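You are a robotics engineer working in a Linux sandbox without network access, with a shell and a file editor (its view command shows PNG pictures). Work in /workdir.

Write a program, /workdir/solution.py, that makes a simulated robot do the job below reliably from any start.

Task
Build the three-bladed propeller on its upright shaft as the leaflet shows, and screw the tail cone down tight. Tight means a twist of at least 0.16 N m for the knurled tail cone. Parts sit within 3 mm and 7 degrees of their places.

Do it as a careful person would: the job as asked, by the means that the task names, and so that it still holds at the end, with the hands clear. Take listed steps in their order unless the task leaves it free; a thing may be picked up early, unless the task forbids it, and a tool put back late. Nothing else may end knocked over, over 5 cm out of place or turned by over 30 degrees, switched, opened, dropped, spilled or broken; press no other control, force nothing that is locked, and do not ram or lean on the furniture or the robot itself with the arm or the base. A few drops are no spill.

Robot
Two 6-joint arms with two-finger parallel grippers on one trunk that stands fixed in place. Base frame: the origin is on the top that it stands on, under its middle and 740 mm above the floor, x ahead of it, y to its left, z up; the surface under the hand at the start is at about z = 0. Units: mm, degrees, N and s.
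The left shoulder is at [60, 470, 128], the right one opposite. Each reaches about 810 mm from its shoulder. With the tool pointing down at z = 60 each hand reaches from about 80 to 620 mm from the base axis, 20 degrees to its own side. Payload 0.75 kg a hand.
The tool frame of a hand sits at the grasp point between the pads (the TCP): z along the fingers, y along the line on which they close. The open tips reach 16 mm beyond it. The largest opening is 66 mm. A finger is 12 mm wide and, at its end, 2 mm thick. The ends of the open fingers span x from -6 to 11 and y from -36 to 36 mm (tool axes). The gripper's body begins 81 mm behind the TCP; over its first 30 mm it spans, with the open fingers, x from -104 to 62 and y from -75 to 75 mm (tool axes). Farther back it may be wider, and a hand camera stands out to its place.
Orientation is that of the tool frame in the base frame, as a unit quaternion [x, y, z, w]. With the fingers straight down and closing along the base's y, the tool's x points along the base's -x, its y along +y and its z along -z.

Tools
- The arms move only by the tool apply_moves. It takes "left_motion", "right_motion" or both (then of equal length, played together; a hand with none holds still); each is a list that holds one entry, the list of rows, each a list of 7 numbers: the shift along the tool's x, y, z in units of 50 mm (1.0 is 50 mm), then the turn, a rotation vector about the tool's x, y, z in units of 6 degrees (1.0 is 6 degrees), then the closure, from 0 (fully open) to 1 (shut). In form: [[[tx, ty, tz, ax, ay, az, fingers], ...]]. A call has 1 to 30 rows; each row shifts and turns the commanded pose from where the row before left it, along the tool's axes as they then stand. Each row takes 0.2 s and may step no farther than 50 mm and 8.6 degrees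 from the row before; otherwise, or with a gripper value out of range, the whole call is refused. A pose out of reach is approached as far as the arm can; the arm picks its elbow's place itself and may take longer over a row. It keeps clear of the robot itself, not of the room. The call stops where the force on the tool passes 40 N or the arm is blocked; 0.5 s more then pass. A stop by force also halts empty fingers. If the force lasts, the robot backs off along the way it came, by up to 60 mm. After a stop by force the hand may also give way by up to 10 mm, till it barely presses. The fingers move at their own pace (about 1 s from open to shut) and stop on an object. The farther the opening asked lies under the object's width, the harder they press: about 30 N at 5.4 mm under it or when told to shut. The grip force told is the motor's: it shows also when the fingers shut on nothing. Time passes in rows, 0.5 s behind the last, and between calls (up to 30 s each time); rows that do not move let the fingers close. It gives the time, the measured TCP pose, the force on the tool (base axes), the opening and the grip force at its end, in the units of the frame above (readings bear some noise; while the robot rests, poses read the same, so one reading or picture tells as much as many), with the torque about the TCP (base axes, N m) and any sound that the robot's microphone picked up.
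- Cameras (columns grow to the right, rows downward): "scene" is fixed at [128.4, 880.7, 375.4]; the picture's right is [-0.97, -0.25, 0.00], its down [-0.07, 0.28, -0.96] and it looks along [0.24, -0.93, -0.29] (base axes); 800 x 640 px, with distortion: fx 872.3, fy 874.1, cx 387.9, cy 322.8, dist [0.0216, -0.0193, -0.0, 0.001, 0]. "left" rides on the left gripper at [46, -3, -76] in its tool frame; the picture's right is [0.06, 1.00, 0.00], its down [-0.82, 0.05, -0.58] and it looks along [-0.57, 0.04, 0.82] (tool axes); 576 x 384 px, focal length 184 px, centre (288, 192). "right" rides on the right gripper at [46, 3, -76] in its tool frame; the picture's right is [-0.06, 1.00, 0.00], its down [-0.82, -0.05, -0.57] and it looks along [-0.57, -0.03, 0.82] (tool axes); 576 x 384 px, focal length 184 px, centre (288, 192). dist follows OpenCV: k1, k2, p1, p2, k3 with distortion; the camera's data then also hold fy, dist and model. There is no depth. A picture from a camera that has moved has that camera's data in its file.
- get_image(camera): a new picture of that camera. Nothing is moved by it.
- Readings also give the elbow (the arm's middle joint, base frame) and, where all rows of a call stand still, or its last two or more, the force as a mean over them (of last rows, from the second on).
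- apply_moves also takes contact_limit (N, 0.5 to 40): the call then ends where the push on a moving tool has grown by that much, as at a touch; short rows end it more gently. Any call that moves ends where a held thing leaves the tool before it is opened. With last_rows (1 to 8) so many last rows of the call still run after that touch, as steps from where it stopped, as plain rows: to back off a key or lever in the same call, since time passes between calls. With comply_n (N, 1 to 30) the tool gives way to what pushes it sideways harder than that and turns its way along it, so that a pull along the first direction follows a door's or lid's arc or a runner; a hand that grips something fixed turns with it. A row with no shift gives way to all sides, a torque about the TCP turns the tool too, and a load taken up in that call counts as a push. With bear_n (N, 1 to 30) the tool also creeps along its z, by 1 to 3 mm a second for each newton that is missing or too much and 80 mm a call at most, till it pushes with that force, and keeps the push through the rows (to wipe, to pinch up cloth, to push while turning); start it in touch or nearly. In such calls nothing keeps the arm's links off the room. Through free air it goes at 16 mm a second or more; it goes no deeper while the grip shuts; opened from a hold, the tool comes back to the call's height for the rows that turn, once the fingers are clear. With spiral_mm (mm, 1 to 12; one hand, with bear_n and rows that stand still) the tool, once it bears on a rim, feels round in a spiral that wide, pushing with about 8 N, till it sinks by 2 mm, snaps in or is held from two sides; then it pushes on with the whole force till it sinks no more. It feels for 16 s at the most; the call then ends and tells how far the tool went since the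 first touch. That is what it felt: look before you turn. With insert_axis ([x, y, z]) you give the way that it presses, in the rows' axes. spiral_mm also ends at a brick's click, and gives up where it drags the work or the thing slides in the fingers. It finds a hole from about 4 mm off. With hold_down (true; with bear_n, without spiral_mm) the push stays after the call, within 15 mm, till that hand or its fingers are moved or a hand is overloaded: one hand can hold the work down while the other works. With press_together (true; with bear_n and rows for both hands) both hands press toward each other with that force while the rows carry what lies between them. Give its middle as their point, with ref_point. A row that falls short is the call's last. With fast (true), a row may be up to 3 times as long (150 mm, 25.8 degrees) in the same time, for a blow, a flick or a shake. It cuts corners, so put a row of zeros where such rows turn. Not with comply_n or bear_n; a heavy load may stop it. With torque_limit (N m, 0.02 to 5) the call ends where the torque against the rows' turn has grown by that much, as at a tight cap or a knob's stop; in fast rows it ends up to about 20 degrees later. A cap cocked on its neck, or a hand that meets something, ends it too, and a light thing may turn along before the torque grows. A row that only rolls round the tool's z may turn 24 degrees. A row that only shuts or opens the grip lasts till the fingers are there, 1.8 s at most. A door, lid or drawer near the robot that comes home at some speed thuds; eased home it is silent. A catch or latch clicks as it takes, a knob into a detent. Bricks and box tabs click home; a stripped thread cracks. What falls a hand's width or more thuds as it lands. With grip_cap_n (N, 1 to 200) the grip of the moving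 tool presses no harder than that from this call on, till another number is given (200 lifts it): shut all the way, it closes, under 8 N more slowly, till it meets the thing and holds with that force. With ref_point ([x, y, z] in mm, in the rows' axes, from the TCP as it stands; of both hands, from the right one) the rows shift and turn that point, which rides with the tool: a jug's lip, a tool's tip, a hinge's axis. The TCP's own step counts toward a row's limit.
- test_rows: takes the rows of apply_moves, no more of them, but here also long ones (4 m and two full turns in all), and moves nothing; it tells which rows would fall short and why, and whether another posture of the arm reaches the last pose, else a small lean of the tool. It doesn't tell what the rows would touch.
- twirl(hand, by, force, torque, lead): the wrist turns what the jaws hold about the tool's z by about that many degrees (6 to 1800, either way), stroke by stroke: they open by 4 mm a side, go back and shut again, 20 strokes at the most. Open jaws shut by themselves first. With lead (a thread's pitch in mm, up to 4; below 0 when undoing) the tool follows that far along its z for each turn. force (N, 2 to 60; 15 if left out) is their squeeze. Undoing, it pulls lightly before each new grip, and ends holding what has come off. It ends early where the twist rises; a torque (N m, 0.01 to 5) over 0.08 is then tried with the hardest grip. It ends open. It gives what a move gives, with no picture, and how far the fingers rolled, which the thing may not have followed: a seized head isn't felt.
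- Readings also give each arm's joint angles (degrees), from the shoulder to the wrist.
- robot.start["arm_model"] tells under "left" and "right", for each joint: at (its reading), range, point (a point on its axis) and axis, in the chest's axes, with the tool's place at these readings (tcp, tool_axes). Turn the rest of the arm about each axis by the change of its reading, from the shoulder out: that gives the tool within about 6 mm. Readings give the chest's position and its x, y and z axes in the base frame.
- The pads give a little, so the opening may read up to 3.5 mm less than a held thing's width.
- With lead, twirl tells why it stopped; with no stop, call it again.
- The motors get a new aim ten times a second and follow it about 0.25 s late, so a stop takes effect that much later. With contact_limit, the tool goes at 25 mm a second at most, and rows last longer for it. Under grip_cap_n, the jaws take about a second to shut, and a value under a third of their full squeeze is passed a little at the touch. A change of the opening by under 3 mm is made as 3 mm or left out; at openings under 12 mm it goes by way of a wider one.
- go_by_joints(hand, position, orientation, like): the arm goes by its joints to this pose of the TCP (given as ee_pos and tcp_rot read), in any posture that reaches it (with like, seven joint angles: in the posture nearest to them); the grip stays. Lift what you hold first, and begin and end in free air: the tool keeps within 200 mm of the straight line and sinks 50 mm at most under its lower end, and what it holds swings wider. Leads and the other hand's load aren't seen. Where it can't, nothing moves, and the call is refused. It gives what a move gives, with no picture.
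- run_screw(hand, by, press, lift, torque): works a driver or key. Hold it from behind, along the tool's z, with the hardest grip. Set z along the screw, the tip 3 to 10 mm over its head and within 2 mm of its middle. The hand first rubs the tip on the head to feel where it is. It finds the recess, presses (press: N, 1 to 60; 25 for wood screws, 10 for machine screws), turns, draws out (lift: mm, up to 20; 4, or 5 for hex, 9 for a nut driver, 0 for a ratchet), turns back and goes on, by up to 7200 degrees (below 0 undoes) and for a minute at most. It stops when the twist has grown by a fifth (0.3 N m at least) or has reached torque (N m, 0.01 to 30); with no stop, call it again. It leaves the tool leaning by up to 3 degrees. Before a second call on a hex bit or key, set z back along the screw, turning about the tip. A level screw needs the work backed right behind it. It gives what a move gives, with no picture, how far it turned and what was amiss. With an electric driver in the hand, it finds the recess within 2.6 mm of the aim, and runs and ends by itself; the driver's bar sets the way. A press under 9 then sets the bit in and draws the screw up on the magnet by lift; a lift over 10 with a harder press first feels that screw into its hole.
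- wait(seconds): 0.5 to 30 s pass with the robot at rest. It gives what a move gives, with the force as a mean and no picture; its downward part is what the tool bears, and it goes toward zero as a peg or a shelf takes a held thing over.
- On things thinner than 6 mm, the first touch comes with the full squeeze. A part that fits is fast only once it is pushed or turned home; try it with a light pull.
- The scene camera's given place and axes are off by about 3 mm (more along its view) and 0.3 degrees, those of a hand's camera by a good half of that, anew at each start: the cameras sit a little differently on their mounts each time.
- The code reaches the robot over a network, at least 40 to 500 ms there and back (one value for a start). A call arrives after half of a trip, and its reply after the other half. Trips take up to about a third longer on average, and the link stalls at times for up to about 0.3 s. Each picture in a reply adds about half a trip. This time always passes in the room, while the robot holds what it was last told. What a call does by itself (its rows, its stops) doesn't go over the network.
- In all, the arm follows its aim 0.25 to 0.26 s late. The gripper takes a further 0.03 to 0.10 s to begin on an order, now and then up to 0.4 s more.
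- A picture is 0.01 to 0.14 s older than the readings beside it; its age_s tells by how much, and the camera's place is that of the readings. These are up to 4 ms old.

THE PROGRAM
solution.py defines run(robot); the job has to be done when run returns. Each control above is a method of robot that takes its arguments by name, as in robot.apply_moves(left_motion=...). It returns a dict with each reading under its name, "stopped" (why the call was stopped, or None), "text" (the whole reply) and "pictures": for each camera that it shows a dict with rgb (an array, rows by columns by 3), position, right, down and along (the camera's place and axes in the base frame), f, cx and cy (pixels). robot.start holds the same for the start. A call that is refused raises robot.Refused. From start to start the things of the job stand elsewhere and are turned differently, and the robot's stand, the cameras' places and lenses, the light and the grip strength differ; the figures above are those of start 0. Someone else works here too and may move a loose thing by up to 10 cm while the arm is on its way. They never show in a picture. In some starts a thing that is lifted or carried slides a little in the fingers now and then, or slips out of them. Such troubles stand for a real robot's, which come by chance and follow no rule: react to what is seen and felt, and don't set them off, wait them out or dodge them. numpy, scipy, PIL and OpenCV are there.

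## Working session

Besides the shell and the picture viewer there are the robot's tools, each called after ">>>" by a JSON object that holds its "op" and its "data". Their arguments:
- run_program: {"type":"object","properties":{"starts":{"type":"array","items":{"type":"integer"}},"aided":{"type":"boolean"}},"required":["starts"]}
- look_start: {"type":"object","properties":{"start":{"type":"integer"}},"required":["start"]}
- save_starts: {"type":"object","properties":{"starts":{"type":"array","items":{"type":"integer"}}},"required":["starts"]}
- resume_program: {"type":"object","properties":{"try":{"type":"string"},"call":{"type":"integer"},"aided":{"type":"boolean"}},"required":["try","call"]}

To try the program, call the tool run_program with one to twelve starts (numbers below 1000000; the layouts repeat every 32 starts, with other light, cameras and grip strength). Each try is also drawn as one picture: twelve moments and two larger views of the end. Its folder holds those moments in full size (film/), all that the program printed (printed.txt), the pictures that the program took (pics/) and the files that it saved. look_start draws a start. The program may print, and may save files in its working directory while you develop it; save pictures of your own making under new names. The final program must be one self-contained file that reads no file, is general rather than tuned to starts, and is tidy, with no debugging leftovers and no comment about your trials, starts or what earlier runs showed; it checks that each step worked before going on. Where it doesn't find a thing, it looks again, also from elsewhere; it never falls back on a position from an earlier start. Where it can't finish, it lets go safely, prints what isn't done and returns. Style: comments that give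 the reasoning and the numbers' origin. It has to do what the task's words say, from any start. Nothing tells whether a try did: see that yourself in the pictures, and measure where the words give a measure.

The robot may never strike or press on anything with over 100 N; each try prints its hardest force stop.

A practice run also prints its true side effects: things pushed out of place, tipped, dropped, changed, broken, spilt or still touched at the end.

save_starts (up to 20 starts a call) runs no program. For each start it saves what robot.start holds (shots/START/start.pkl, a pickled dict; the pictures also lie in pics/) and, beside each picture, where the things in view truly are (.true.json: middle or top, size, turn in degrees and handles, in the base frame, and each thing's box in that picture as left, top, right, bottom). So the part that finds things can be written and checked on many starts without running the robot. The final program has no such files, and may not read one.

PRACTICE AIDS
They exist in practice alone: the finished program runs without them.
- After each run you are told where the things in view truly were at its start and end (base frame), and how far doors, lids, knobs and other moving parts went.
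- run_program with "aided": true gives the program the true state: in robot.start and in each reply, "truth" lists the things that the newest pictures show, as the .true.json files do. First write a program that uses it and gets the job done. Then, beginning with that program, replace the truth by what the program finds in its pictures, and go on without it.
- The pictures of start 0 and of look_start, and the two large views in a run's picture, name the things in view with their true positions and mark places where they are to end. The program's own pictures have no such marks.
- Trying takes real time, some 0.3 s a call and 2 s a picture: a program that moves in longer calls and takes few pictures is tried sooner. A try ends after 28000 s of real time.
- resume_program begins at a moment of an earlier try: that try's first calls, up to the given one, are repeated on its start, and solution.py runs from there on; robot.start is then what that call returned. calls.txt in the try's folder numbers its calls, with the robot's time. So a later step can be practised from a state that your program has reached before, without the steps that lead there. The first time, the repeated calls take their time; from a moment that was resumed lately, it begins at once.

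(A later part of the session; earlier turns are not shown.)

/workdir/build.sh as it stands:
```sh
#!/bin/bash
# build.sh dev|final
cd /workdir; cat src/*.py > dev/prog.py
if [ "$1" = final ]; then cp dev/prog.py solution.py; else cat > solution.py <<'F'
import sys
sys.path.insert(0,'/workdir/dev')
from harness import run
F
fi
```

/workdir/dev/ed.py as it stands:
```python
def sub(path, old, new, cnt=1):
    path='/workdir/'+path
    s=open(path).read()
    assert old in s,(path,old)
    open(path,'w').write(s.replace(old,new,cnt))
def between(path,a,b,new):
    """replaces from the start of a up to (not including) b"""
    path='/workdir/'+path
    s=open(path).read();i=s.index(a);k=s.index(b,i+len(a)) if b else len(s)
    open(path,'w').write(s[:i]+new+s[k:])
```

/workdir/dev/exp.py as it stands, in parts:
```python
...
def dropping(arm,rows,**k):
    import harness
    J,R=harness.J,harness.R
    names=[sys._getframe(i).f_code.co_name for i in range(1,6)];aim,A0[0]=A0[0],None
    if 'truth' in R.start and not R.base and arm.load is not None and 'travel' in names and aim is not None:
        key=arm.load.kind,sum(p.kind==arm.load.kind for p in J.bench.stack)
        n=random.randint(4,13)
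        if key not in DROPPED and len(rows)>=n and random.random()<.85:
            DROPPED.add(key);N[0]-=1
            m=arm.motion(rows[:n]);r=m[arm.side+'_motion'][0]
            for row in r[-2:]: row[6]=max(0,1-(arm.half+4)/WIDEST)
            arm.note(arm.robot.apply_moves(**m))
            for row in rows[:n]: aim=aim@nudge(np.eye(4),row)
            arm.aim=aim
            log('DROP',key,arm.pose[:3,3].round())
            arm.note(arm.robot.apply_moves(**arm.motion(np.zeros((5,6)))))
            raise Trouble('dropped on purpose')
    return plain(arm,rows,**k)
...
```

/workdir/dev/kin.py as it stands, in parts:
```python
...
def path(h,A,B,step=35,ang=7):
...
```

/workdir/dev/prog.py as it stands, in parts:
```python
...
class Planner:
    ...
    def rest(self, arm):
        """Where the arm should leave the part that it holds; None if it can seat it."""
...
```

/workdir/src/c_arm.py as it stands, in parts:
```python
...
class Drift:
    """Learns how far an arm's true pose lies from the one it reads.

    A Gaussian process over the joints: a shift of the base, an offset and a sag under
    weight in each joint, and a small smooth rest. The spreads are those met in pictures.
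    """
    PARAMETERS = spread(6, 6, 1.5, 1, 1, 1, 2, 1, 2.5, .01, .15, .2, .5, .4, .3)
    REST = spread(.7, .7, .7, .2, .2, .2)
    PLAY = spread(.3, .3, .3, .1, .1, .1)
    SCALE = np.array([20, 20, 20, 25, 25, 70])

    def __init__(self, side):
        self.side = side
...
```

```bash
cd /workdir && cat src/d_bench.py
```

```text
# ---------------------------------------------------------------------- the work place

class Part:
    def __init__(self, kind, pose, score=0.):
        self.kind, self.pose, self.score = kind, pose, score
        self.fitted = False  # on the shaft or a dowel
        self.home = False  # seen to sit there as it should
        self.in_hand = None  # its pose in the tool's axes while it is held
        self.anchor = None  # the same, as it was when taken or after its last slide
        self.mishaps = []  # the arm and its pose at each pick that failed

    @property
    def shape(self):
        return SHAPES[self.kind]

    @property
    def middle(self):
        return carry(self.pose, self.shape.middle)

    @property
    def upturned(self):
        return self.kind in UPTURNED and self.pose[2, 2] < -.75

    @property
    def ways(self):
        return (UPTURNED if self.upturned else GRIPS)[self.kind]


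def rim(xs, ys, heights):
    corners = box(xs, ys, (0,))[[0, 1, 3, 2]]
    line = np.vstack([np.linspace(a, b, int(length(b - a) / 4))
                      for a, b in zip(corners, np.roll(corners, 1, 0))])
    return np.vstack([line + (0, 0, z) for z in heights])


BOARD_EDGE = rim(BOARD_X, BOARD_Y, (BOARD_TOP,))
BLOCK_POINTS = np.vstack([rim(*[(-BLOCK_HALF, BLOCK_HALF)] * 2, (BLOCK_TOP, 25)),
                          STEELWORK.skin()])
STAND_POINTS = STANDS.skin(3)
# The trunk and the pedestals of the arms, as far out as test_rows keeps a hand from them.
ROBOT_POINTS = np.vstack([
    lathe([(60, 10), (60, 30), (60, 50), (50, 70), (45, 90), (40, 110), (30, 140)], 40),
    *(lathe([(118, 10), (118, 35), (112, 60), (100, 85), (82, 105), (70, 130), (70, 170)],
            48, at[:2]) for at in SHOULDERS.values())])
HAND_PLANES = np.array([np.resize(planes_of(solid), (12, 4))
                        for solid in (*finger_solids(0), *BODY)])
AROUND_BLOCK = Shape([box(*[(-BLOCK_HALF - 10, BLOCK_HALF + 10)] * 2, (0, BLOCK_TOP + 4))],
                     step=50)
SILL = 592  # from the board's middle, as it is first found, to the window sill on the right


class Bench:
    """What is known of the table: the board, the block, the leaflet and the parts."""

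    def __init__(self):
        # Until they are seen: where they would be most in the way.
        self.board = self.block = shift(300, 80)
        self.sill = 80 - SILL
        self.leaflet = np.array([0, 460.])  # its foot is at x = slope * y + offset
        self.parts = []

    @property
    def stack(self):
        return [part for part in self.parts if part.fitted]

    def ground(self, points, inset=0, stands=False):
        """The height of what is fixed under each point."""
        x, y, _ = np.moveaxis(carry(invert(self.board), points), -1, 0)
        tops = [(BOARD_TOP, np.maximum(abs(x - np.mean(BOARD_X)) - np.ptp(BOARD_X) / 2,
                                       abs(y) - BOARD_Y[1])),
                (BLOCK_TOP, abs(carry(invert(self.block), points)[..., :2]).max(-1) - BLOCK_HALF)]
        if stands:
            tops += [(24, np.maximum(abs(x - px) - 11, abs(y - py) - 9)) for px, py in PEGS]
            tops += [(18, np.hypot(x - RING[0], y - RING[1]) - 18),
                     (20, np.hypot(x - WASHER_POST[0], y - WASHER_POST[1]) - 8)]
        return np.max([top * (outside < -inset) for top, outside in tops], 0)

    def before_leaflet(self, points):
        """The distance of each point in front of the leaflet's face."""
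        x, y, z = np.moveaxis(points, -1, 0)
        return (np.polyval(self.leaflet, y) + z * LEAFLET_RUN / LEAFLET_TOP - x) * .89

    def let_down(self, kind, pose):
        """The pose lowered or raised till the part touches what is under it."""
        points = carry(pose, SKINS[kind][::3])
        return shift(z=(self.ground(points, 1.5, True) - points[:, 2]).max()) @ pose

    def obstacles(self, but=(), rims=True):
        """Points on everything that stands up from the flat tops."""
        return np.vstack([carry(self.block, BLOCK_POINTS), carry(self.board, STAND_POINTS),
                          ROBOT_POINTS, *[carry(self.board, BOARD_EDGE)] * rims,
                          *(carry(p.pose, SKINS[p.kind]) for p in self.parts
                            if p not in but and p.in_hand is None)])

    def headroom(self, poses, half):
        """The hand's clearance from the flat tops and the leaflet. A fingertip that
        grazes a top does no harm on an arm this soft, so that counts 3 mm more."""
        corners = carry(poses, np.vstack([*both(finger_solids(half)), *BODY]))
        return np.minimum(corners[..., 2] - self.ground(corners) + 3,
                          self.before_leaflet(corners) - 2).min(-1)

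    @staticmethod
    def elbowroom(pose, half, points):
        """The hand's clearance from these points, up to 30 mm."""
        local = carry(invert(pose), points)
        local[:, 1] = abs(local[:, 1])
        local = local[(local[:, 2] < 46) & (local[:, 1] < 110) & (abs(local[:, 0] + 30) < 130)]
        planes = HAND_PLANES.copy()
        planes[:2, :, 3] -= planes[:2, :, 1] * half
        return (planes[..., :3] @ local.T + planes[..., 3:]).max(1).min(initial=30)

    def room(self, poses, half, points):
        return np.minimum(self.headroom(poses, half),
                          [self.elbowroom(pose, half, points) for pose in poses])

    def strain(self, arm, joints):
        """A cost that grows toward the ends of the joints' ranges; infinite beyond them."""
        waist, shoulder, elbow, twist, pitch, roll = np.moveaxis(joints, -1, 0)
        base = SHOULDERS[arm.side]
        # A nearly straight elbow loses its hold on the reach, a straight wrist on the roll.
        cost = (ramp(elbow, 50, 24) ** 2 * 12 + ramp(elbow, 140, 165) ** 2 * 6
                + ramp(pitch, 108, 122) ** 2 * 4 + ramp(pitch, 35, 15) ** 2 * 4
                + ramp(abs(roll), 150, 169) ** 2 * 4 + (twist / 70) ** 2)
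        valid = ((24 < elbow) & (elbow < 165) & (15 < pitch) & (pitch < 122)
                 & (abs(roll) < 169) & (abs(twist) < 110) & (shoulder < 65))
        valid &= (length((joints[..., None, :] - arm.barred) / (10, 10, 6, 20, 15, 40)) > 1).all(-1)
        # The robot refuses to bring the forearm within some 100 mm of its trunk.
        reach = length((links(arm.side, joints)[3, ..., :3, 3] - base)[..., :2])
        way = np.stack([np.cos(waist * DEG), np.sin(waist * DEG)], -1)
        nearest = np.clip(-way @ base[:2], 0, reach)
        valid &= length(base[:2] + way * nearest[..., None]) > 110
        if arm.side == 'right':  # leaning back swings the upper arm's top toward the sill
            lean = UPPER_ARM[2] * np.sin(shoulder * DEG) - 25
            valid &= base[1] + lean * np.sin(waist * DEG) - 40 * np.cos(waist * DEG) > self.sill
        return np.where(valid, cost, np.inf)

    def landmarks(self, view):
        """The big shapes to be sought in a view; the two plainest come first."""
        block = [(BLOCK, self.block)]
        return [Target(view, BOARD, self.board, ('wood', 'green'), block),
                Target(view, BLOCK, self.block, ('blue', 'not blue'), [(STEELWORK, self.block)]),
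                Target(view, STEELWORK, self.block, ('not blue', 'blue')),
                Target(view, STANDS, self.board, None, block),
                Target(view, BOARD_RIM, self.board, None, block)]

    @staticmethod
    def find_block(views):
        """The rough pose of the one blue square of the block's size; None if there is none."""
        grid = np.stack(np.mgrid[60:560:4, -400:400:4, BLOCK_TOP:BLOCK_TOP + 1], -1)[:, :, 0]
        blue = cv2.blur(mosaic(views, 'blue', grid), (28, 28))
        if blue.max() < .35:  # the propeller hides up to half of it
            return None
        return shift(*grid[blue > blue.max() - .02].mean(0)[:2])

    def move_block(self, pose):
        for part in self.stack:
            part.pose = pose @ invert(self.block) @ part.pose
        self.block = pose

    def follow_block(self, view):
        """The block stands loose on the board, and a hand on the shaft can shove it. So the
        view is laid on the board alone, to see whether the block then shows elsewhere."""
        outline, block, steelwork, *fixtures = self.landmarks(view)
        about, blurs = self.block[:3, 3], (6, 4, 2.5, 1.5, 1, .7)
        prior, shove = spread(2, 2, 1.5, .4, .4, .4), spread(4, 4, 0, 0, 0, 3)
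        step, _, information = fit([outline, *fixtures], about, prior, blurs)
        doubt = np.linalg.inv(information + np.linalg.inv(prior)) + Drift.PLAY
        block.pose = steelwork.pose = nudge(self.block, step)
        step, share, _ = fit([block, steelwork], about, doubt + shove, blurs)
        step = shove @ np.linalg.solve(doubt + shove, step)
        # Mere misfits reach 7 times their doubt; a shove of 2 mm and 2 degrees gives 16.
        if share > .4 and step @ np.linalg.solve(doubt, step) > 10 ** 2:
            self.move_block(nudge(self.block, step))

    def follow_board(self, views):
        """Finds the block wherever it is now, and whether the board has gone along."""
        rough = self.find_block(views)
        if rough is None:
            raise Trouble('the blue block is not to be seen')

        def fitted(shape, pose, *sides):
            step, share, _ = fit([Target(view, shape, pose, sides) for view in views], pose[:3, 3],
                                 spread(10, 10, .01, .01, .01, 5), (9, 6, 4, 2.5, 1.5, 1))
            return share, nudge(pose, step)

        block = best_of(fitted(BLOCK, rough @ turn(2, heading), 'blue', 'not blue')
                        for heading in range(-30, 31, 10))[1]
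        board = best_of(fitted(BOARD, pose, 'wood', 'green')
                        for pose in (self.board, block @ invert(self.block) @ self.board))[1]
        for part in self.parts:
            if not part.fitted and self.ground(part.middle) > 0:
                part.pose = board @ invert(self.board) @ part.pose
        self.board = board
        self.move_block(block)

    def stray_area(self, view):
        """The area (square mm) that tells that the board has been moved: blue beside the
        block, and the green table where the board should be."""
        grid = np.stack(np.mgrid[-200:201:4, -268:269:4, BOARD_TOP:BOARD_TOP + 1], -1)
        points = carry(self.board, grid.reshape(-1, 3))
        rays = view.eye - points
        # Far or slanting rays would strike too far from where they seem to.
        points = points[view.shows(points) & (length(rays) < np.minimum(350, 2.4 * rays[:, 2]))]
        if not len(points):
            return 0
        back, pixels = invert(self.block), view.project(points)
        beside = ~AROUND_BLOCK.hides(carry(back, points), carry(back, view.eye))
        blue = (sample(view.colour('blue'), pixels) > .8) & beside
        green = (sample(view.colour('green'), pixels) > .8) & (self.ground(points, 10) > 0)
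        return 16 * (blue | green).sum()

    def find_leaflet(self, views):
        """Fits a line to the foot of the leaflet, where white paper begins."""
        x, y = self.board[:2, 3]
        grid = np.stack(np.mgrid[x + 155:x + 300:2, y - 280:y + 340:10, 0:1], -1)[:, :, 0]
        paper = cv2.blur(mosaic(views, 'steel', grid), (1, 7)) > .5
        foot = grid[paper.argmax(0), np.arange(paper.shape[1])][paper.sum(0) > 12]
        if len(foot) > 10:
            slopes = np.tan(np.arange(-12, 12.1, .5) * DEG)
            offsets = foot[:, 0] - np.outer(slopes, foot[:, 1])
            middles = np.median(offsets, 1)
            best = np.minimum(abs(offsets - middles[:, None]), 5).sum(1).argmin()
            self.leaflet = np.array([slopes[best], middles[best] - 1])

    def cover_leaflet(self, view):
        """Masks the leaflet, whose drawings have the parts' colours."""
        pixels = np.stack(np.meshgrid(*map(np.arange, view.free.shape[::-1])), -1)
        view.free &= self.before_leaflet(view.on_level(pixels, 0)) > 0


def mosaic(views, colour, grid):
    """A colour's share at each point of a level grid, as a mean over the views."""
    total, weight = 0, 1e-6
    for view in views:
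        pixels, depth = view.project(grid), view.depth(grid)
        share = sample(view.free, pixels) * (depth > 50) * (300 / length(grid - view.eye)) ** 4
        total, weight = total + share * sample(view.colour(colour), pixels), weight + share
    return np.float32(total / weight)
```

```bash
cd /workdir && sed -i 's/n=random.randint(4,13)/n=random.randint(4,10)/' dev/exp.py && python - <<'E'
import sys;sys.path.insert(0,'dev')
from ed import *
sub('src/c_arm.py',"weight in each joint, and a small smooth rest. The spreads are those met in pictures.",
"weight in each joint, and a small smooth rest. Together the spreads make up the arm's\n    stated error of some millimetres and 2 to 6 degrees.")
E
./build.sh dev; df -h /workdir | tail -1
```

```text
/dev/vda        252G   32G   50G  40% /
```

>>> {"op": "run_program", "data": {"starts": [12,13,14,15,16,17,18,19,20,21,22,23], "aided": true}}

```text
start 12: the program ran to its end; ended at 1489 s after 898 calls; force stops 0; side effects: none; picture: runs/048_start12/film.png
truly, at the start (base frame, mm): flanged stern bearing middle [396.0, 208.0, 26.0], turned -147.0 degrees; red thrust washer middle [270.0, 180.0, 22.0], turned -90.0 degrees; dowelled hub half middle [421.0, 42.0, 23.0], turned 76.0 degrees; propeller vane middle [216.0, -238.0, 14.0], turned -38.0 degrees; propeller vane middle [342.0, -204.0, 18.0], turned -52.0 degrees; propeller vane middle [486.0, -167.0, 10.0], turned -106.0 degrees; toothed hub half middle [478.0, -50.0, 20.0], turned -162.0 degrees; knurled tail cone middle [407.0, 151.0, 26.0], turned -166.0 degrees; blue shaft block middle [320.0, -25.0, 64.0], turned -90.0 degrees; propeller board middle [345.0, -25.0, 18.0], turned -90.0 degrees; propeller leaflet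 middle [628.0, -28.0, 133.0], turned -90.0 degrees; yellow duster middle [328.0, 456.0, 13.0], its own corners [[216.0, 380.0, 1.0], [433.0, 386.0, 1.0], [429.0, 541.0, 1.0], [228.0, 540.0, 1.0]], 40% lying open
truly, at the end (base frame, mm): flanged stern bearing middle [320.0, -25.0, 52.0], turned 164.0 degrees; red thrust washer middle [320.0, -24.0, 68.0], turned -58.0 degrees; dowelled hub half middle [320.0, -25.0, 81.0], turned 149.0 degrees; propeller vane middle [361.0, -2.0, 85.0], turned 28.0 degrees; propeller vane middle [320.0, -71.0, 85.0], turned -90.0 degrees; propeller vane middle [280.0, -1.0, 85.0], turned 149.0 degrees; toothed hub half middle [321.0, -25.0, 92.0], turned 149.0 degrees; knurled tail cone middle [320.0, -25.0, 122.0], turned 118.0 degrees; yellow duster middle [328.0, 456.0, 13.0], its own corners [[216.0, 380.0, 1.0], [433.0, 386.0, 1.0], [429.0, 541.0, 1.0], [228.0, 540.0, 1.0]], 40% lying open; red tape gun middle [344.0, 729.0, 29.0], turned 10.0 degrees; propeller leaflet middle [628.0, -28.0, 133.0], turned -90.0 degrees; blue shaft block middle [320.0, -25.0, 64.0], turned -90.0 degrees; propeller board middle [345.0, -25.0, 18.0], turned -90.0 degrees
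Starting over on a part: dropped on purpose
Starting over on a part: dropped on purpose
Starting over on a part: dropped on purpose
Starting over on a part: dropped on purpose
Starting over on a part: dropped on purpose
Starting over on a part: dropped on purpose
Starting over on a part: dropped on purpose
BUILT

start 13: the program ran to its end; ended at 1536 s after 935 calls; force stops 0; side effects: none; picture: runs/048_start13/film.png
truly, at the start (base frame, mm): flanged stern bearing middle [304.0, 338.0, 26.0], turned -63.0 degrees; red thrust washer middle [270.0, 280.0, 22.0], turned -90.0 degrees; dowelled hub half middle [430.0, 166.0, 23.0], turned 6.0 degrees; propeller vane middle [221.0, 104.0, 16.0], turned -96.0 degrees; propeller vane middle [332.0, -132.0, 18.0], turned 83.0 degrees; propeller vane middle [431.0, 63.0, 18.0], turned 177.0 degrees; toothed hub half middle [443.0, 294.0, 22.0], turned -161.0 degrees; knurled tail cone middle [377.0, 308.0, 26.0], turned 90.0 degrees; blue shaft block middle [320.0, 75.0, 64.0], turned -90.0 degrees; propeller board middle [345.0, 75.0, 18.0], turned -90.0 degrees; yellow duster middle [329.0, 556.0, 13.0], its own corners [[216.0, 480.0, 1.0], [433.0, 486.0, 1.0], [429.0, 641.0, 1.0], [228.0, 640.0, 1.0]], 40% lying open; propeller leaflet middle [611.0, 86.0, 133.0], turned -94.0 degrees
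truly, at the end (base frame, mm): flanged stern bearing middle [320.0, 74.0, 52.0], turned -89.0 degrees; red thrust washer middle [320.0, 75.0, 68.0], turned -110.0 degrees; dowelled hub half middle [320.0, 74.0, 81.0], turned 30.0 degrees; propeller vane middle [361.0, 98.0, 85.0], turned 29.0 degrees; propeller vane middle [320.0, 28.0, 85.0], turned -91.0 degrees; propeller vane middle [279.0, 98.0, 85.0], turned 150.0 degrees; toothed hub half middle [320.0, 74.0, 92.0], turned 150.0 degrees; knurled tail cone middle [320.0, 74.0, 122.0], turned -162.0 degrees; yellow duster middle [329.0, 556.0, 13.0], its own corners [[216.0, 480.0, 1.0], [433.0, 486.0, 1.0], [429.0, 641.0, 1.0], [228.0, 640.0, 1.0]], 40% lying open; propeller leaflet middle [611.0, 86.0, 133.0], turned -94.0 degrees; blue shaft block middle [320.0, 74.0, 64.0], turned -90.0 degrees; propeller board middle [345.0, 75.0, 18.0], turned -90.0 degrees
Starting over on a part: dropped on purpose
Starting over on a part: dropped on purpose
Starting over on a part: dropped on purpose
Starting over on a part: dropped on purpose
Starting over on a part: dropped on purpose
Starting over on a part: dropped on purpose
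Starting over on a part: dropped on purpose
Starting over on a part: dropped on purpose
BUILT

start 14: the program ran to its end; ended at 1963 s after 1103 calls; force stops 0; side effects: lp blade2 was dropped, not set down; lp blade0 was dropped, not set down; lp cover was dropped, not set down; picture: runs/048_start14/film.png
truly, at the start (base frame, mm): flanged stern bearing middle [342.0, -24.0, 26.0], turned 75.0 degrees; red thrust washer middle [270.0, 280.0, 22.0], turned -90.0 degrees; dowelled hub half middle [454.0, -14.0, 23.0], turned 38.0 degrees; propeller vane middle [298.0, -107.0, 18.0], turned 168.0 degrees; propeller vane middle [376.0, -200.0, 16.0], turned -167.0 degrees; propeller vane middle [452.0, 160.0, 15.0], turned -177.0 degrees; toothed hub half middle [461.0, 82.0, 22.0], turned -96.0 degrees; knurled tail cone middle [440.0, 250.0, 26.0], turned -86.0 degrees; blue shaft block middle [320.0, 75.0, 64.0], turned -90.0 degrees; propeller board middle [345.0, 75.0, 18.0], turned -90.0 degrees; propeller leaflet middle [616.0, 183.0, 133.0], turned -89.0 degrees
truly, at the end (base frame, mm): flanged stern bearing middle [320.0, 75.0, 52.0], turned 175.0 degrees; red thrust washer middle [320.0, 75.0, 68.0], turned -102.0 degrees; dowelled hub half middle [320.0, 75.0, 81.0], turned 30.0 degrees; propeller vane middle [280.0, 98.0, 85.0], turned 149.0 degrees; propeller vane middle [320.0, 28.0, 85.0], turned -90.0 degrees; propeller vane middle [361.0, 97.0, 85.0], turned 29.0 degrees; toothed hub half middle [320.0, 75.0, 92.0], turned -90.0 degrees; knurled tail cone middle [320.0, 75.0, 122.0], turned -118.0 degrees; yellow duster middle [328.0, 556.0, 13.0], its own corners [[216.0, 480.0, 1.0], [433.0, 486.0, 1.0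], [429.0, 641.0, 1.0], [228.0, 640.0, 1.0]], 40% lying open; propeller leaflet middle [616.0, 183.0, 133.0], turned -89.0 degrees; blue shaft block middle [320.0, 75.0, 64.0], turned -90.0 degrees; propeller board middle [345.0, 75.0, 18.0], turned -90.0 degrees
Starting over on a part: dropped on purpose
Starting over on a part: no bearing is to be seen
Starting over on a part: dropped on purpose
Starting over on a part: dropped on purpose
Starting over on a part: dropped on purpose
Starting over on a part: dropped on purpose
Starting over on a part: dropped on purpose
Starting over on a part: stopped in row 8 (left hand): the held thing left the tool
Starting over on a part: stopped in row 15 (left hand): the held thing left the tool
Starting over on a part: dropped on purpose
BUILT

start 15: the program ran to its end; ended at 1582 s after 869 calls; force stops 0; side effects: none; picture: runs/048_start15/film.png
truly, at the start (base frame, mm): flanged stern bearing middle [228.0, 231.0, 26.0], turned -29.0 degrees; red thrust washer middle [270.0, 180.0, 22.0], turned -90.0 degrees; dowelled hub half middle [436.0, -39.0, 23.0], turned 54.0 degrees; propeller vane middle [191.0, -243.0, 6.0], turned 107.0 degrees; propeller vane middle [343.0, -197.0, 30.0], turned -90.0 degrees; propeller vane middle [440.0, 48.0, 18.0], turned 154.0 degrees; toothed hub half middle [478.0, 197.0, 18.0], turned -7.0 degrees; knurled tail cone middle [418.0, 131.0, 26.0], turned 98.0 degrees; blue shaft block middle [320.0, -25.0, 64.0], turned -90.0 degrees; propeller board middle [345.0, -25.0, 18.0], turned -90.0 degrees; yellow duster middle [329.0, 456.0, 13.0], its own corners [[216.0, 380.0, 1.0], [433.0, 386.0, 1.0], [429.0, 541.0, 1.0], [228.0, 540.0, 1.0]], 40%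 lying open; propeller leaflet middle [621.0, -33.0, 133.0], turned -91.0 degrees
truly, at the end (base frame, mm): flanged stern bearing middle [320.0, -25.0, 52.0], turned -34.0 degrees; dowelled hub half middle [320.0, -25.0, 81.0], turned 30.0 degrees; propeller vane middle [321.0, -72.0, 85.0], turned -90.0 degrees; propeller vane middle [361.0, -2.0, 85.0], turned 29.0 degrees; propeller vane middle [280.0, -1.0, 85.0], turned 150.0 degrees; toothed hub half middle [320.0, -25.0, 92.0], turned -90.0 degrees; knurled tail cone middle [320.0, -25.0, 122.0], turned -152.0 degrees; yellow duster middle [329.0, 456.0, 13.0], its own corners [[216.0, 380.0, 1.0], [433.0, 386.0, 1.0], [429.0, 541.0, 1.0], [228.0, 540.0, 1.0]], 40% lying open; red tape gun middle [344.0, 729.0, 29.0], turned 10.0 degrees; propeller leaflet middle [621.0, -33.0, 133.0], turned -91.0 degrees; blue shaft block middle [320.0, -25.0, 64.0], turned -90.0 degrees; propeller board middle [345.0, -25.0, 18.0], turned -90.0 degrees
Starting over on a part: dropped on purpose
Starting over on a part: dropped on purpose
Starting over on a part: dropped on purpose
Starting over on a part: dropped on purpose
Starting over on a part: dropped on purpose
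Starting over on a part: dropped on purpose
Starting over on a part: dropped on purpose
BUILT

start 16: the program ran to its end; ended at 1427 s after 872 calls; force stops 0; side effects: none; picture: runs/048_start16/film.png
truly, at the start (base frame, mm): flanged stern bearing middle [264.0, 223.0, 26.0], turned -171.0 degrees; red thrust washer middle [270.0, 280.0, 22.0], turned -90.0 degrees; dowelled hub half middle [424.0, 141.0, 23.0], turned 115.0 degrees; propeller vane middle [173.0, 65.0, 6.0], turned 75.0 degrees; propeller vane middle [316.0, -198.0, 16.0], turned -170.0 degrees; propeller vane middle [441.0, -15.0, 18.0], turned -36.0 degrees; toothed hub half middle [382.0, 300.0, 22.0], turned -157.0 degrees; knurled tail cone middle [484.0, 236.0, 16.0], turned -160.0 degrees; blue shaft block middle [320.0, 75.0, 64.0], turned -90.0 degrees; propeller board middle [345.0, 75.0, 18.0], turned -90.0 degrees; propeller leaflet middle [626.0, 86.0, 133.0], turned -89.0 degrees; yellow duster middle [328.0, 556.0, 13.0], its own corners [[216.0, 480.0, 1.0], [433.0, 486.0, 1.0], [429.0, 641.0, 1.0], [228.0, 640.0, 1.0]], 40% lying open
truly, at the end (base frame, mm): flanged stern bearing middle [321.0, 74.0, 52.0], turned -170.0 degrees; red thrust washer middle [321.0, 75.0, 68.0], turned -115.0 degrees; dowelled hub half middle [321.0, 75.0, 81.0], turned 149.0 degrees; propeller vane middle [362.0, 97.0, 85.0], turned 29.0 degrees; propeller vane middle [320.0, 28.0, 85.0], turned -92.0 degrees; propeller vane middle [280.0, 98.0, 85.0], turned 150.0 degrees; toothed hub half middle [321.0, 74.0, 92.0], turned 150.0 degrees; knurled tail cone middle [321.0, 74.0, 122.0], turned -52.0 degrees; yellow duster middle [328.0, 556.0, 13.0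], its own corners [[216.0, 480.0, 1.0], [433.0, 486.0, 1.0], [429.0, 641.0, 1.0], [228.0, 640.0, 1.0]], 40% lying open; propeller leaflet middle [626.0, 86.0, 133.0], turned -89.0 degrees; blue shaft block middle [321.0, 74.0, 64.0], turned -90.0 degrees; propeller board middle [345.0, 75.0, 18.0], turned -90.0 degrees
Starting over on a part: dropped on purpose
Starting over on a part: dropped on purpose
Starting over on a part: dropped on purpose
Starting over on a part: dropped on purpose
Starting over on a part: dropped on purpose
Starting over on a part: stopped in row 7 (left hand): the held thing left the tool
Starting over on a part: dropped on purpose
BUILT

start 17: the program ran to its end; ended at 1590 s after 928 calls; force stops 0; side effects: none; picture: runs/048_start17/film.png
truly, at the start (base frame, mm): flanged stern bearing middle [342.0, 275.0, 26.0], turned 98.0 degrees; red thrust washer middle [270.0, 230.0, 22.0], turned -90.0 degrees; dowelled hub half middle [435.0, 105.0, 23.0], turned 81.0 degrees; propeller vane middle [264.0, -189.0, 18.0], turned -104.0 degrees; propeller vane middle [423.0, -242.0, 16.0], turned -28.0 degrees; propeller vane middle [450.0, -146.0, 17.0], turned 2.0 degrees; toothed hub half middle [408.0, 234.0, 22.0], turned 7.0 degrees; knurled tail cone middle [454.0, -33.0, 26.0], turned -45.0 degrees; blue shaft block middle [320.0, 25.0, 64.0], turned -90.0 degrees; propeller board middle [345.0, 25.0, 18.0], turned -90.0 degrees; propeller leaflet middle [621.0, 33.0, 133.0], turned -93.0 degrees; yellow duster middle [329.0, 506.0, 13.0], its own corners [[216.0, 430.0, 1.0], [433.0, 436.0, 1.0], [429.0, 591.0, 1.0], [228.0, 590.0, 1.0]], 40% lying open
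truly, at the end (base frame, mm): flanged stern bearing middle [320.0, 25.0, 52.0], turned 68.0 degrees; dowelled hub half middle [320.0, 25.0, 81.0], turned -89.0 degrees; propeller vane middle [360.0, 49.0, 85.0], turned 31.0 degrees; propeller vane middle [279.0, 47.0, 85.0], turned 152.0 degrees; propeller vane middle [321.0, -22.0, 85.0], turned -89.0 degrees; toothed hub half middle [320.0, 24.0, 92.0], turned 31.0 degrees; knurled tail cone middle [320.0, 25.0, 122.0], turned -143.0 degrees; yellow duster middle [329.0, 506.0, 13.0], its own corners [[216.0, 430.0, 1.0], [433.0, 436.0, 1.0], [429.0, 591.0, 1.0], [228.0, 590.0, 1.0]], 40% lying open; red tape gun middle [344.0, 779.0, 29.0], turned 10.0 degrees; propeller leaflet middle [621.0, 33.0, 133.0], turned -93.0 degrees; blue shaft block middle [320.0, 25.0, 64.0], turned -90.0 degrees
Starting over on a part: dropped on purpose
Starting over on a part: dropped on purpose
Starting over on a part: dropped on purpose
Starting over on a part: dropped on purpose
Starting over on a part: dropped on purpose
Starting over on a part: dropped on purpose
Starting over on a part: dropped on purpose
BUILT

start 18: the program ran to its end; ended at 1484 s after 838 calls; force stops 0; side effects: none; picture: runs/048_start18/film.png
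truly, at the start (base frame, mm): flanged stern bearing middle [188.0, 187.0, 14.0], turned -80.0 degrees; red thrust washer middle [270.0, 180.0, 22.0], turned -90.0 degrees; dowelled hub half middle [460.0, 7.0, 23.0], turned 103.0 degrees; propeller vane middle [183.0, -64.0, 6.0], turned -128.0 degrees; propeller vane middle [313.0, -218.0, 18.0], turned 131.0 degrees; propeller vane middle [457.0, -224.0, 18.0], turned 113.0 degrees; toothed hub half middle [402.0, 101.0, 22.0], turned 174.0 degrees; knurled tail cone middle [455.0, -120.0, 26.0], turned -17.0 degrees; blue shaft block middle [320.0, -25.0, 64.0], turned -90.0 degrees; propeller board middle [345.0, -25.0, 18.0], turned -90.0 degrees; propeller leaflet middle [613.0, -28.0, 133.0], turned -91.0 degrees; yellow duster middle [328.0, 456.0, 13.0], its own corners [[216.0, 380.0, 1.0], [433.0, 386.0, 1.0], [429.0, 541.0, 1.0], [228.0, 540.0, 1.0]], 40% lying open
truly, at the end (base frame, mm): flanged stern bearing middle [320.0, -25.0, 52.0], turned 65.0 degrees; dowelled hub half middle [320.0, -25.0, 81.0], turned 151.0 degrees; propeller vane middle [320.0, -72.0, 85.0], turned -91.0 degrees; propeller vane middle [361.0, -1.0, 85.0], turned 30.0 degrees; propeller vane middle [280.0, -2.0, 85.0], turned 150.0 degrees; toothed hub half middle [320.0, -25.0, 92.0], turned 150.0 degrees; knurled tail cone middle [320.0, -25.0, 122.0], turned 134.0 degrees; yellow duster middle [328.0, 456.0, 13.0], its own corners [[216.0, 380.0, 1.0], [433.0, 386.0, 1.0], [429.0, 541.0, 1.0], [228.0, 540.0, 1.0]], 40% lying open; red tape gun middle [344.0, 729.0, 29.0], turned 10.0 degrees; propeller leaflet middle [613.0, -28.0, 133.0], turned -91.0 degrees; blue shaft block middle [320.0, -25.0, 64.0], turned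 -90.0 degrees; propeller board middle [345.0, -25.0, 18.0], turned -90.0 degrees
Starting over on a part: dropped on purpose
Starting over on a part: dropped on purpose
Starting over on a part: dropped on purpose
Starting over on a part: dropped on purpose
Starting over on a part: dropped on purpose
Starting over on a part: dropped on purpose
BUILT

start 19: the program ran to its end; ended at 1943 s after 983 calls; force stops 0; side effects: none; picture: runs/048_start19/film.png
truly, at the start (base frame, mm): flanged stern bearing middle [232.0, 88.0, 26.0], turned 176.0 degrees; red thrust washer middle [270.0, 180.0, 22.0], turned -90.0 degrees; dowelled hub half middle [442.0, -107.0, 23.0], turned 165.0 degrees; propeller vane middle [170.0, -15.0, 6.0], turned 123.0 degrees; propeller vane middle [347.0, -219.0, 18.0], turned -64.0 degrees; propeller vane middle [460.0, -242.0, 17.0], turned 28.0 degrees; toothed hub half middle [442.0, 192.0, 22.0], turned 81.0 degrees; knurled tail cone middle [443.0, -1.0, 26.0], turned 67.0 degrees; blue shaft block middle [320.0, -25.0, 64.0], turned -90.0 degrees; propeller board middle [345.0, -25.0, 18.0], turned -90.0 degrees; propeller leaflet middle [619.0, -10.0, 133.0], turned -89.0 degrees; yellow duster middle [328.0, 456.0, 13.0], its own corners [[216.0, 380.0, 1.0], [433.0, 386.0, 1.0], [429.0, 541.0, 1.0], [228.0, 540.0, 1.0]], 40% lying open
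truly, at the end (base frame, mm): flanged stern bearing middle [320.0, -24.0, 52.0], turned -177.0 degrees; red thrust washer middle [320.0, -24.0, 68.0], turned -104.0 degrees; dowelled hub half middle [320.0, -25.0, 81.0], turned 31.0 degrees; propeller vane middle [279.0, -2.0, 85.0], turned 151.0 degrees; propeller vane middle [321.0, -71.0, 85.0], turned -89.0 degrees; propeller vane middle [360.0, 0.0, 85.0], turned 32.0 degrees; toothed hub half middle [320.0, -24.0, 92.0], turned 31.0 degrees; knurled tail cone middle [320.0, -25.0, 122.0], turned 153.0 degrees; yellow duster middle [328.0, 456.0, 13.0], its own corners [[216.0, 380.0, 1.0], [433.0, 386.0, 1.0], [429.0, 541.0, 1.0], [228.0, 540.0, 1.0]], 40% lying open; red tape gun middle [344.0, 729.0, 29.0], turned 10.0 degrees; propeller leaflet middle [619.0, -10.0, 133.0], turned -89.0 degrees; blue shaft block middle [320.0, -25.0, 64.0], turned -90.0 degrees; propeller board middle [345.0, -25.0, 18.0], turned -90.0 degrees
Starting over on a part: dropped on purpose
Starting over on a part: dropped on purpose
Starting over on a part: the dowelled half lay upside down
Starting over on a part: the dowelled half lay upside down
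Starting over on a part: dropped on purpose
Starting over on a part: dropped on purpose
Starting over on a part: dropped on purpose
Starting over on a part: dropped on purpose
BUILT

start 20: the program ran to its end; ended at 1667 s after 923 calls; force stops 0; side effects: lp blade0 was dropped, not set down; lp cone was dropped, not set down; lp blade2 was dropped, not set down; picture: runs/048_start20/film.png
truly, at the start (base frame, mm): flanged stern bearing middle [270.0, 105.0, 26.0], turned -90.0 degrees; red thrust washer middle [270.0, 180.0, 22.0], turned -90.0 degrees; dowelled hub half middle [431.0, -33.0, 23.0], turned 158.0 degrees; propeller vane middle [171.0, -32.0, 6.0], turned 106.0 degrees; propeller vane middle [342.0, -230.0, 18.0], turned 167.0 degrees; propeller vane middle [463.0, 75.0, 16.0], turned -8.0 degrees; toothed hub half middle [399.0, 199.0, 22.0], turned -1.0 degrees; knurled tail cone middle [503.0, 159.0, 14.0], turned 8.0 degrees; blue shaft block middle [320.0, -25.0, 64.0], turned -90.0 degrees; propeller board middle [345.0, -25.0, 18.0], turned -90.0 degrees; yellow duster middle [328.0, 456.0, 13.0], its own corners [[216.0, 380.0, 1.0], [433.0, 386.0, 1.0], [429.0, 541.0, 1.0], [228.0, 540.0, 1.0]], 40% lying open; propeller leaflet middle [621.0, -61.0, 133.0], turned -92.0 degrees
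truly, at the end (base frame, mm): flanged stern bearing middle [320.0, -24.0, 52.0], turned -94.0 degrees; dowelled hub half middle [321.0, -24.0, 81.0], turned 150.0 degrees; propeller vane middle [362.0, -1.0, 85.0], turned 30.0 degrees; propeller vane middle [280.0, -1.0, 85.0], turned 150.0 degrees; propeller vane middle [320.0, -71.0, 85.0], turned -90.0 degrees; toothed hub half middle [320.0, -24.0, 92.0], turned -90.0 degrees; knurled tail cone middle [320.0, -24.0, 122.0], turned -27.0 degrees; propeller leaflet middle [621.0, -61.0, 133.0], turned -92.0 degrees; blue shaft block middle [320.0, -24.0, 64.0], turned -90.0 degrees; propeller board middle [345.0, -24.0, 18.0], turned -90.0 degrees
Starting over on a part: dropped on purpose
Starting over on a part: dropped on purpose
Starting over on a part: dropped on purpose
Starting over on a part: dropped on purpose
Starting over on a part: dropped on purpose
Starting over on a part: dropped on purpose
Starting over on a part: dropped on purpose
BUILT

start 21: the program ran to its end; ended at 1742 s after 975 calls; force stops 0; side effects: none; picture: runs/048_start21/film.png
truly, at the start (base frame, mm): flanged stern bearing middle [362.0, 210.0, 20.0], turned -71.0 degrees; red thrust washer middle [220.0, 130.0, 22.0], turned -90.0 degrees; dowelled hub half middle [435.0, 2.0, 18.0], turned -11.0 degrees; propeller vane middle [123.0, -147.0, 6.0], turned -59.0 degrees; propeller vane middle [293.0, -247.0, 30.0], turned -90.0 degrees; propeller vane middle [410.0, -117.0, 16.0], turned -145.0 degrees; toothed hub half middle [372.0, 102.0, 22.0], turned 164.0 degrees; knurled tail cone middle [444.0, 94.0, 14.0], turned 101.0 degrees; blue shaft block middle [270.0, -75.0, 64.0],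 turned -90.0 degrees; propeller board middle [295.0, -75.0, 18.0], turned -90.0 degrees; propeller leaflet middle [575.0, -75.0, 133.0], turned -90.0 degrees; yellow duster middle [279.0, 406.0, 13.0], its own corners [[166.0, 330.0, 1.0], [383.0, 336.0, 1.0], [379.0, 491.0, 1.0], [178.0, 490.0, 1.0]], 40% lying open
truly, at the end (base frame, mm): flanged stern bearing middle [270.0, -75.0, 52.0], turned 9.0 degrees; red thrust washer middle [270.0, -75.0, 68.0], turned 8.0 degrees; dowelled hub half middle [270.0, -75.0, 81.0], turned 29.0 degrees; propeller vane middle [230.0, -51.0, 85.0], turned 149.0 degrees; propeller vane middle [270.0, -122.0, 85.0], turned -91.0 degrees; propeller vane middle [311.0, -52.0, 85.0], turned 29.0 degrees; toothed hub half middle [270.0, -75.0, 92.0], turned -91.0 degrees; knurled tail cone middle [270.0, -75.0, 122.0], turned -117.0 degrees; yellow duster middle [279.0, 406.0, 13.0], its own corners [[166.0, 330.0, 1.0], [383.0, 336.0, 1.0], [379.0, 491.0, 1.0], [178.0, 490.0, 1.0]], 40% lying open; propeller leaflet middle [575.0, -75.0, 133.0], turned -90.0 degrees; propeller board middle [295.0, -75.0, 18.0], turned -90.0 degrees; blue shaft block middle [270.0, -75.0, 64.0], turned -90.0 degrees
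Starting over on a part: dropped on purpose
Starting over on a part: dropped on purpose
Starting over on a part: dropped on purpose
Starting over on a part: dropped on purpose
Starting over on a part: dropped on purpose
Starting over on a part: dropped on purpose
Starting over on a part: the toothed half lay upside down
Starting over on a part: dropped on purpose
BUILT

start 22: the program ran to its end; ended at 1868 s after 1104 calls; force stops 0; side effects: none; picture: runs/048_start22/film.png
truly, at the start (base frame, mm): flanged stern bearing middle [301.0, 204.0, 26.0], turned -157.0 degrees; red thrust washer middle [270.0, 280.0, 22.0], turned -90.0 degrees; dowelled hub half middle [479.0, 291.0, 20.0], turned 27.0 degrees; propeller vane middle [214.0, -164.0, 13.0], turned 11.0 degrees; propeller vane middle [343.0, -97.0, 30.0], turned -90.0 degrees; propeller vane middle [467.0, 24.0, 15.0], turned -12.0 degrees; toothed hub half middle [360.0, 290.0, 22.0], turned -90.0 degrees; knurled tail cone middle [512.0, 174.0, 14.0], turned 2.0 degrees; blue shaft block middle [320.0, 75.0, 64.0], turned -90.0 degrees; propeller board middle [345.0, 75.0, 18.0], turned -90.0 degrees; yellow duster middle [329.0, 556.0, 13.0], its own corners [[216.0, 480.0, 1.0], [433.0, 486.0, 1.0], [429.0, 641.0, 1.0], [228.0, 640.0, 1.0]], 40% lying open
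truly, at the end (base frame, mm): flanged stern bearing middle [318.0, 76.0, 52.0], turned -172.0 degrees; red thrust washer middle [318.0, 76.0, 68.0], turned -110.0 degrees; dowelled hub half middle [318.0, 76.0, 81.0], turned 29.0 degrees; propeller vane middle [318.0, 29.0, 85.0], turned -90.0 degrees; propeller vane middle [277.0, 100.0, 85.0], turned 149.0 degrees; propeller vane middle [359.0, 99.0, 85.0], turned 29.0 degrees; toothed hub half middle [318.0, 76.0, 92.0], turned -90.0 degrees; knurled tail cone middle [318.0, 76.0, 122.0], turned 32.0 degrees; yellow duster middle [329.0, 556.0, 13.0], its own corners [[216.0, 480.0, 1.0], [433.0, 486.0, 1.0], [429.0, 641.0, 1.0], [228.0, 640.0, 1.0]], 40% lying open; blue shaft block middle [318.0, 76.0, 64.0], turned -91.0 degrees; propeller board middle [343.0, 76.0, 18.0], turned -90.0 degrees; propeller leaflet middle [625.0, 44.0, 133.0], turned -90.0 degrees
Starting over on a part: dropped on purpose
Starting over on a part: dropped on purpose
Starting over on a part: dropped on purpose
Starting over on a part: stopped in row 8 (left hand): the held thing left the tool
Starting over on a part: stopped in row 6 (left hand): the held thing left the tool
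Starting over on a part: dropped on purpose
Starting over on a part: dropped on purpose
Starting over on a part: dropped on purpose
Starting over on a part: dropped on purpose
Starting over on a part: dropped on purpose
BUILT

start 23: the program ran to its end; ended at 1553 s after 927 calls; force stops 0; side effects: none; picture: runs/048_start23/film.png
truly, at the start (base frame, mm): flanged stern bearing middle [296.0, 157.0, 26.0], turned 73.0 degrees; red thrust washer middle [270.0, 230.0, 22.0], turned -90.0 degrees; dowelled hub half middle [436.0, 24.0, 23.0], turned -121.0 degrees; propeller vane middle [204.0, -156.0, 9.0], turned 88.0 degrees; propeller vane middle [343.0, -147.0, 30.0], turned -90.0 degrees; propeller vane middle [416.0, -186.0, 18.0], turned -109.0 degrees; toothed hub half middle [447.0, 249.0, 22.0], turned -176.0 degrees; knurled tail cone middle [451.0, -38.0, 26.0], turned 50.0 degrees; blue shaft block middle [320.0, 25.0, 64.0], turned -90.0 degrees; propeller board middle [345.0, 25.0, 18.0], turned -90.0 degrees; propeller leaflet middle [612.0, 60.0, 133.0], turned -91.0 degrees; yellow duster middle [329.0, 506.0, 13.0], its own corners [[216.0, 430.0, 1.0], [433.0, 436.0, 1.0], [429.0, 591.0, 1.0], [228.0, 590.0, 1.0]], 40% lying open
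truly, at the end (base frame, mm): flanged stern bearing middle [321.0, 25.0, 52.0], turned 55.0 degrees; red thrust washer middle [321.0, 25.0, 68.0], turned -88.0 degrees; dowelled hub half middle [321.0, 25.0, 81.0], turned -89.0 degrees; propeller vane middle [280.0, 48.0, 85.0], turned 150.0 degrees; propeller vane middle [361.0, 48.0, 85.0], turned 30.0 degrees; propeller vane middle [321.0, -23.0, 85.0], turned -90.0 degrees; toothed hub half middle [321.0, 25.0, 92.0], turned 150.0 degrees; knurled tail cone middle [320.0, 25.0, 122.0], turned -169.0 degrees; yellow duster middle [329.0, 506.0, 13.0], its own corners [[216.0, 430.0, 1.0], [433.0, 436.0, 1.0], [429.0, 591.0, 1.0], [228.0, 590.0, 1.0]], 40% lying open; propeller leaflet middle [612.0, 60.0, 133.0], turned -91.0 degrees; red tape gun middle [344.0, 779.0, 29.0], turned 10.0 degrees; blue shaft block middle [320.0, 25.0, 64.0], turned -90.0 degrees
Starting over on a part: dropped on purpose
Starting over on a part: dropped on purpose
Starting over on a part: dropped on purpose
Starting over on a part: dropped on purpose
Starting over on a part: dropped on purpose
Starting over on a part: dropped on purpose
Starting over on a part: dropped on purpose
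Starting over on a part: the hub has turned
BUILT
```

```bash
cd /workdir; for s in 12 13 14 15 16 17 18 19 20 21 22 23; do echo -n "$s: "; grep -h -E "DROP|PUT ASIDE" runs/048_start$s/log.txt | sed -E "s/^\[([0-9]+) [0-9]+s\] DROP \('([a-z]{4})[a-z ]*', [0-9]\) \[ *[-0-9.]+ +[-0-9.]+ +([0-9]+)\.\]/\2@\3/; s/^\[([0-9]+).*PUT ASIDE/ASIDE(\1)/" | tr '\n' ' '; echo; done; grep -n -B12 -A3 "hub has turned" runs/048_start23/log.txt | cut -c1-160
```

```text
12: bear@181 wash@136 dowe@173 vane@126 vane@160 toot@163 cone@142 
13: bear@138 wash@129 dowe@162 vane@147 vane@107 vane@189 toot@168 cone@139 
14: bear@162 dowe@158 vane@193 vane@115 vane@169 toot@189 cone@162 
15: bear@156 dowe@200 vane@148 vane@188 vane@99 toot@154 cone@122 
16: bear@164 wash@142 vane@153 vane@110 vane@219 cone@158 
17: wash@144 dowe@159 vane@166 vane@103 vane@121 toot@142 cone@137 
18: wash@134 dowe@160 vane@155 vane@154 vane@151 cone@190 
19: bear@161 dowe@161 ASIDE(258) ASIDE(314) vane@164 vane@126 toot@154 cone@169 
20: bear@162 dowe@196 vane@171 vane@172 vane@181 toot@160 cone@139 
21: bear@153 dowe@159 vane@174 vane@192 vane@131 toot@174 ASIDE(642) cone@83 
22: bear@162 wash@160 dowe@154 vane@155 vane@142 vane@181 toot@157 cone@178 
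23: bear@164 wash@143 vane@128 vane@186 vane@185 toot@150 cone@180 
386-[826 1391s] grip left 0 -> 15.5 26.3
387-[827 1398s] roll False 149.2 twist 0.043 F [1.4, -2.5, 1.1]
388-[831 1398s] hub 0.0 -> -89.6
389-[831 1398s] cone 2.42 score 0.65 [ 0.01 -0.24] hand [ 0.33 -0.41 19.31]
390-[832 1406s] grip left 0 -> 15.35 27.0
391-[833 1412s] roll False 148.9 twist 0.046 F [-4.3, 7.8, -0.5]
392-[837 1412s] hub -0.0 -> -89.6
393-[837 1412s] cone 1.41 score 0.66 [-0.01 -0.22] hand [ 0.83 -0.59 19.48]
394-[839 1422s] grip left 0 -> 15.35 25.9
395-[840 1424s] STOP stopped in row 8 (left hand): the torque grew by the amount asked; the commanded pose is now the measured one []
396-[840 1424s] roll True -80.8 twist -0.252 F [7.2, -9.1, 5.0]
397-[844 1424s] hub 11.3 -> -78.2
398:[844 1424s] TROUBLE the hub has turned
399-[844 1424s] RECOVER cone 1
400-[844 1424s] CHECKPOINT 844 recover
401-[855 1424s] hub 2.8 -> -75.4
```

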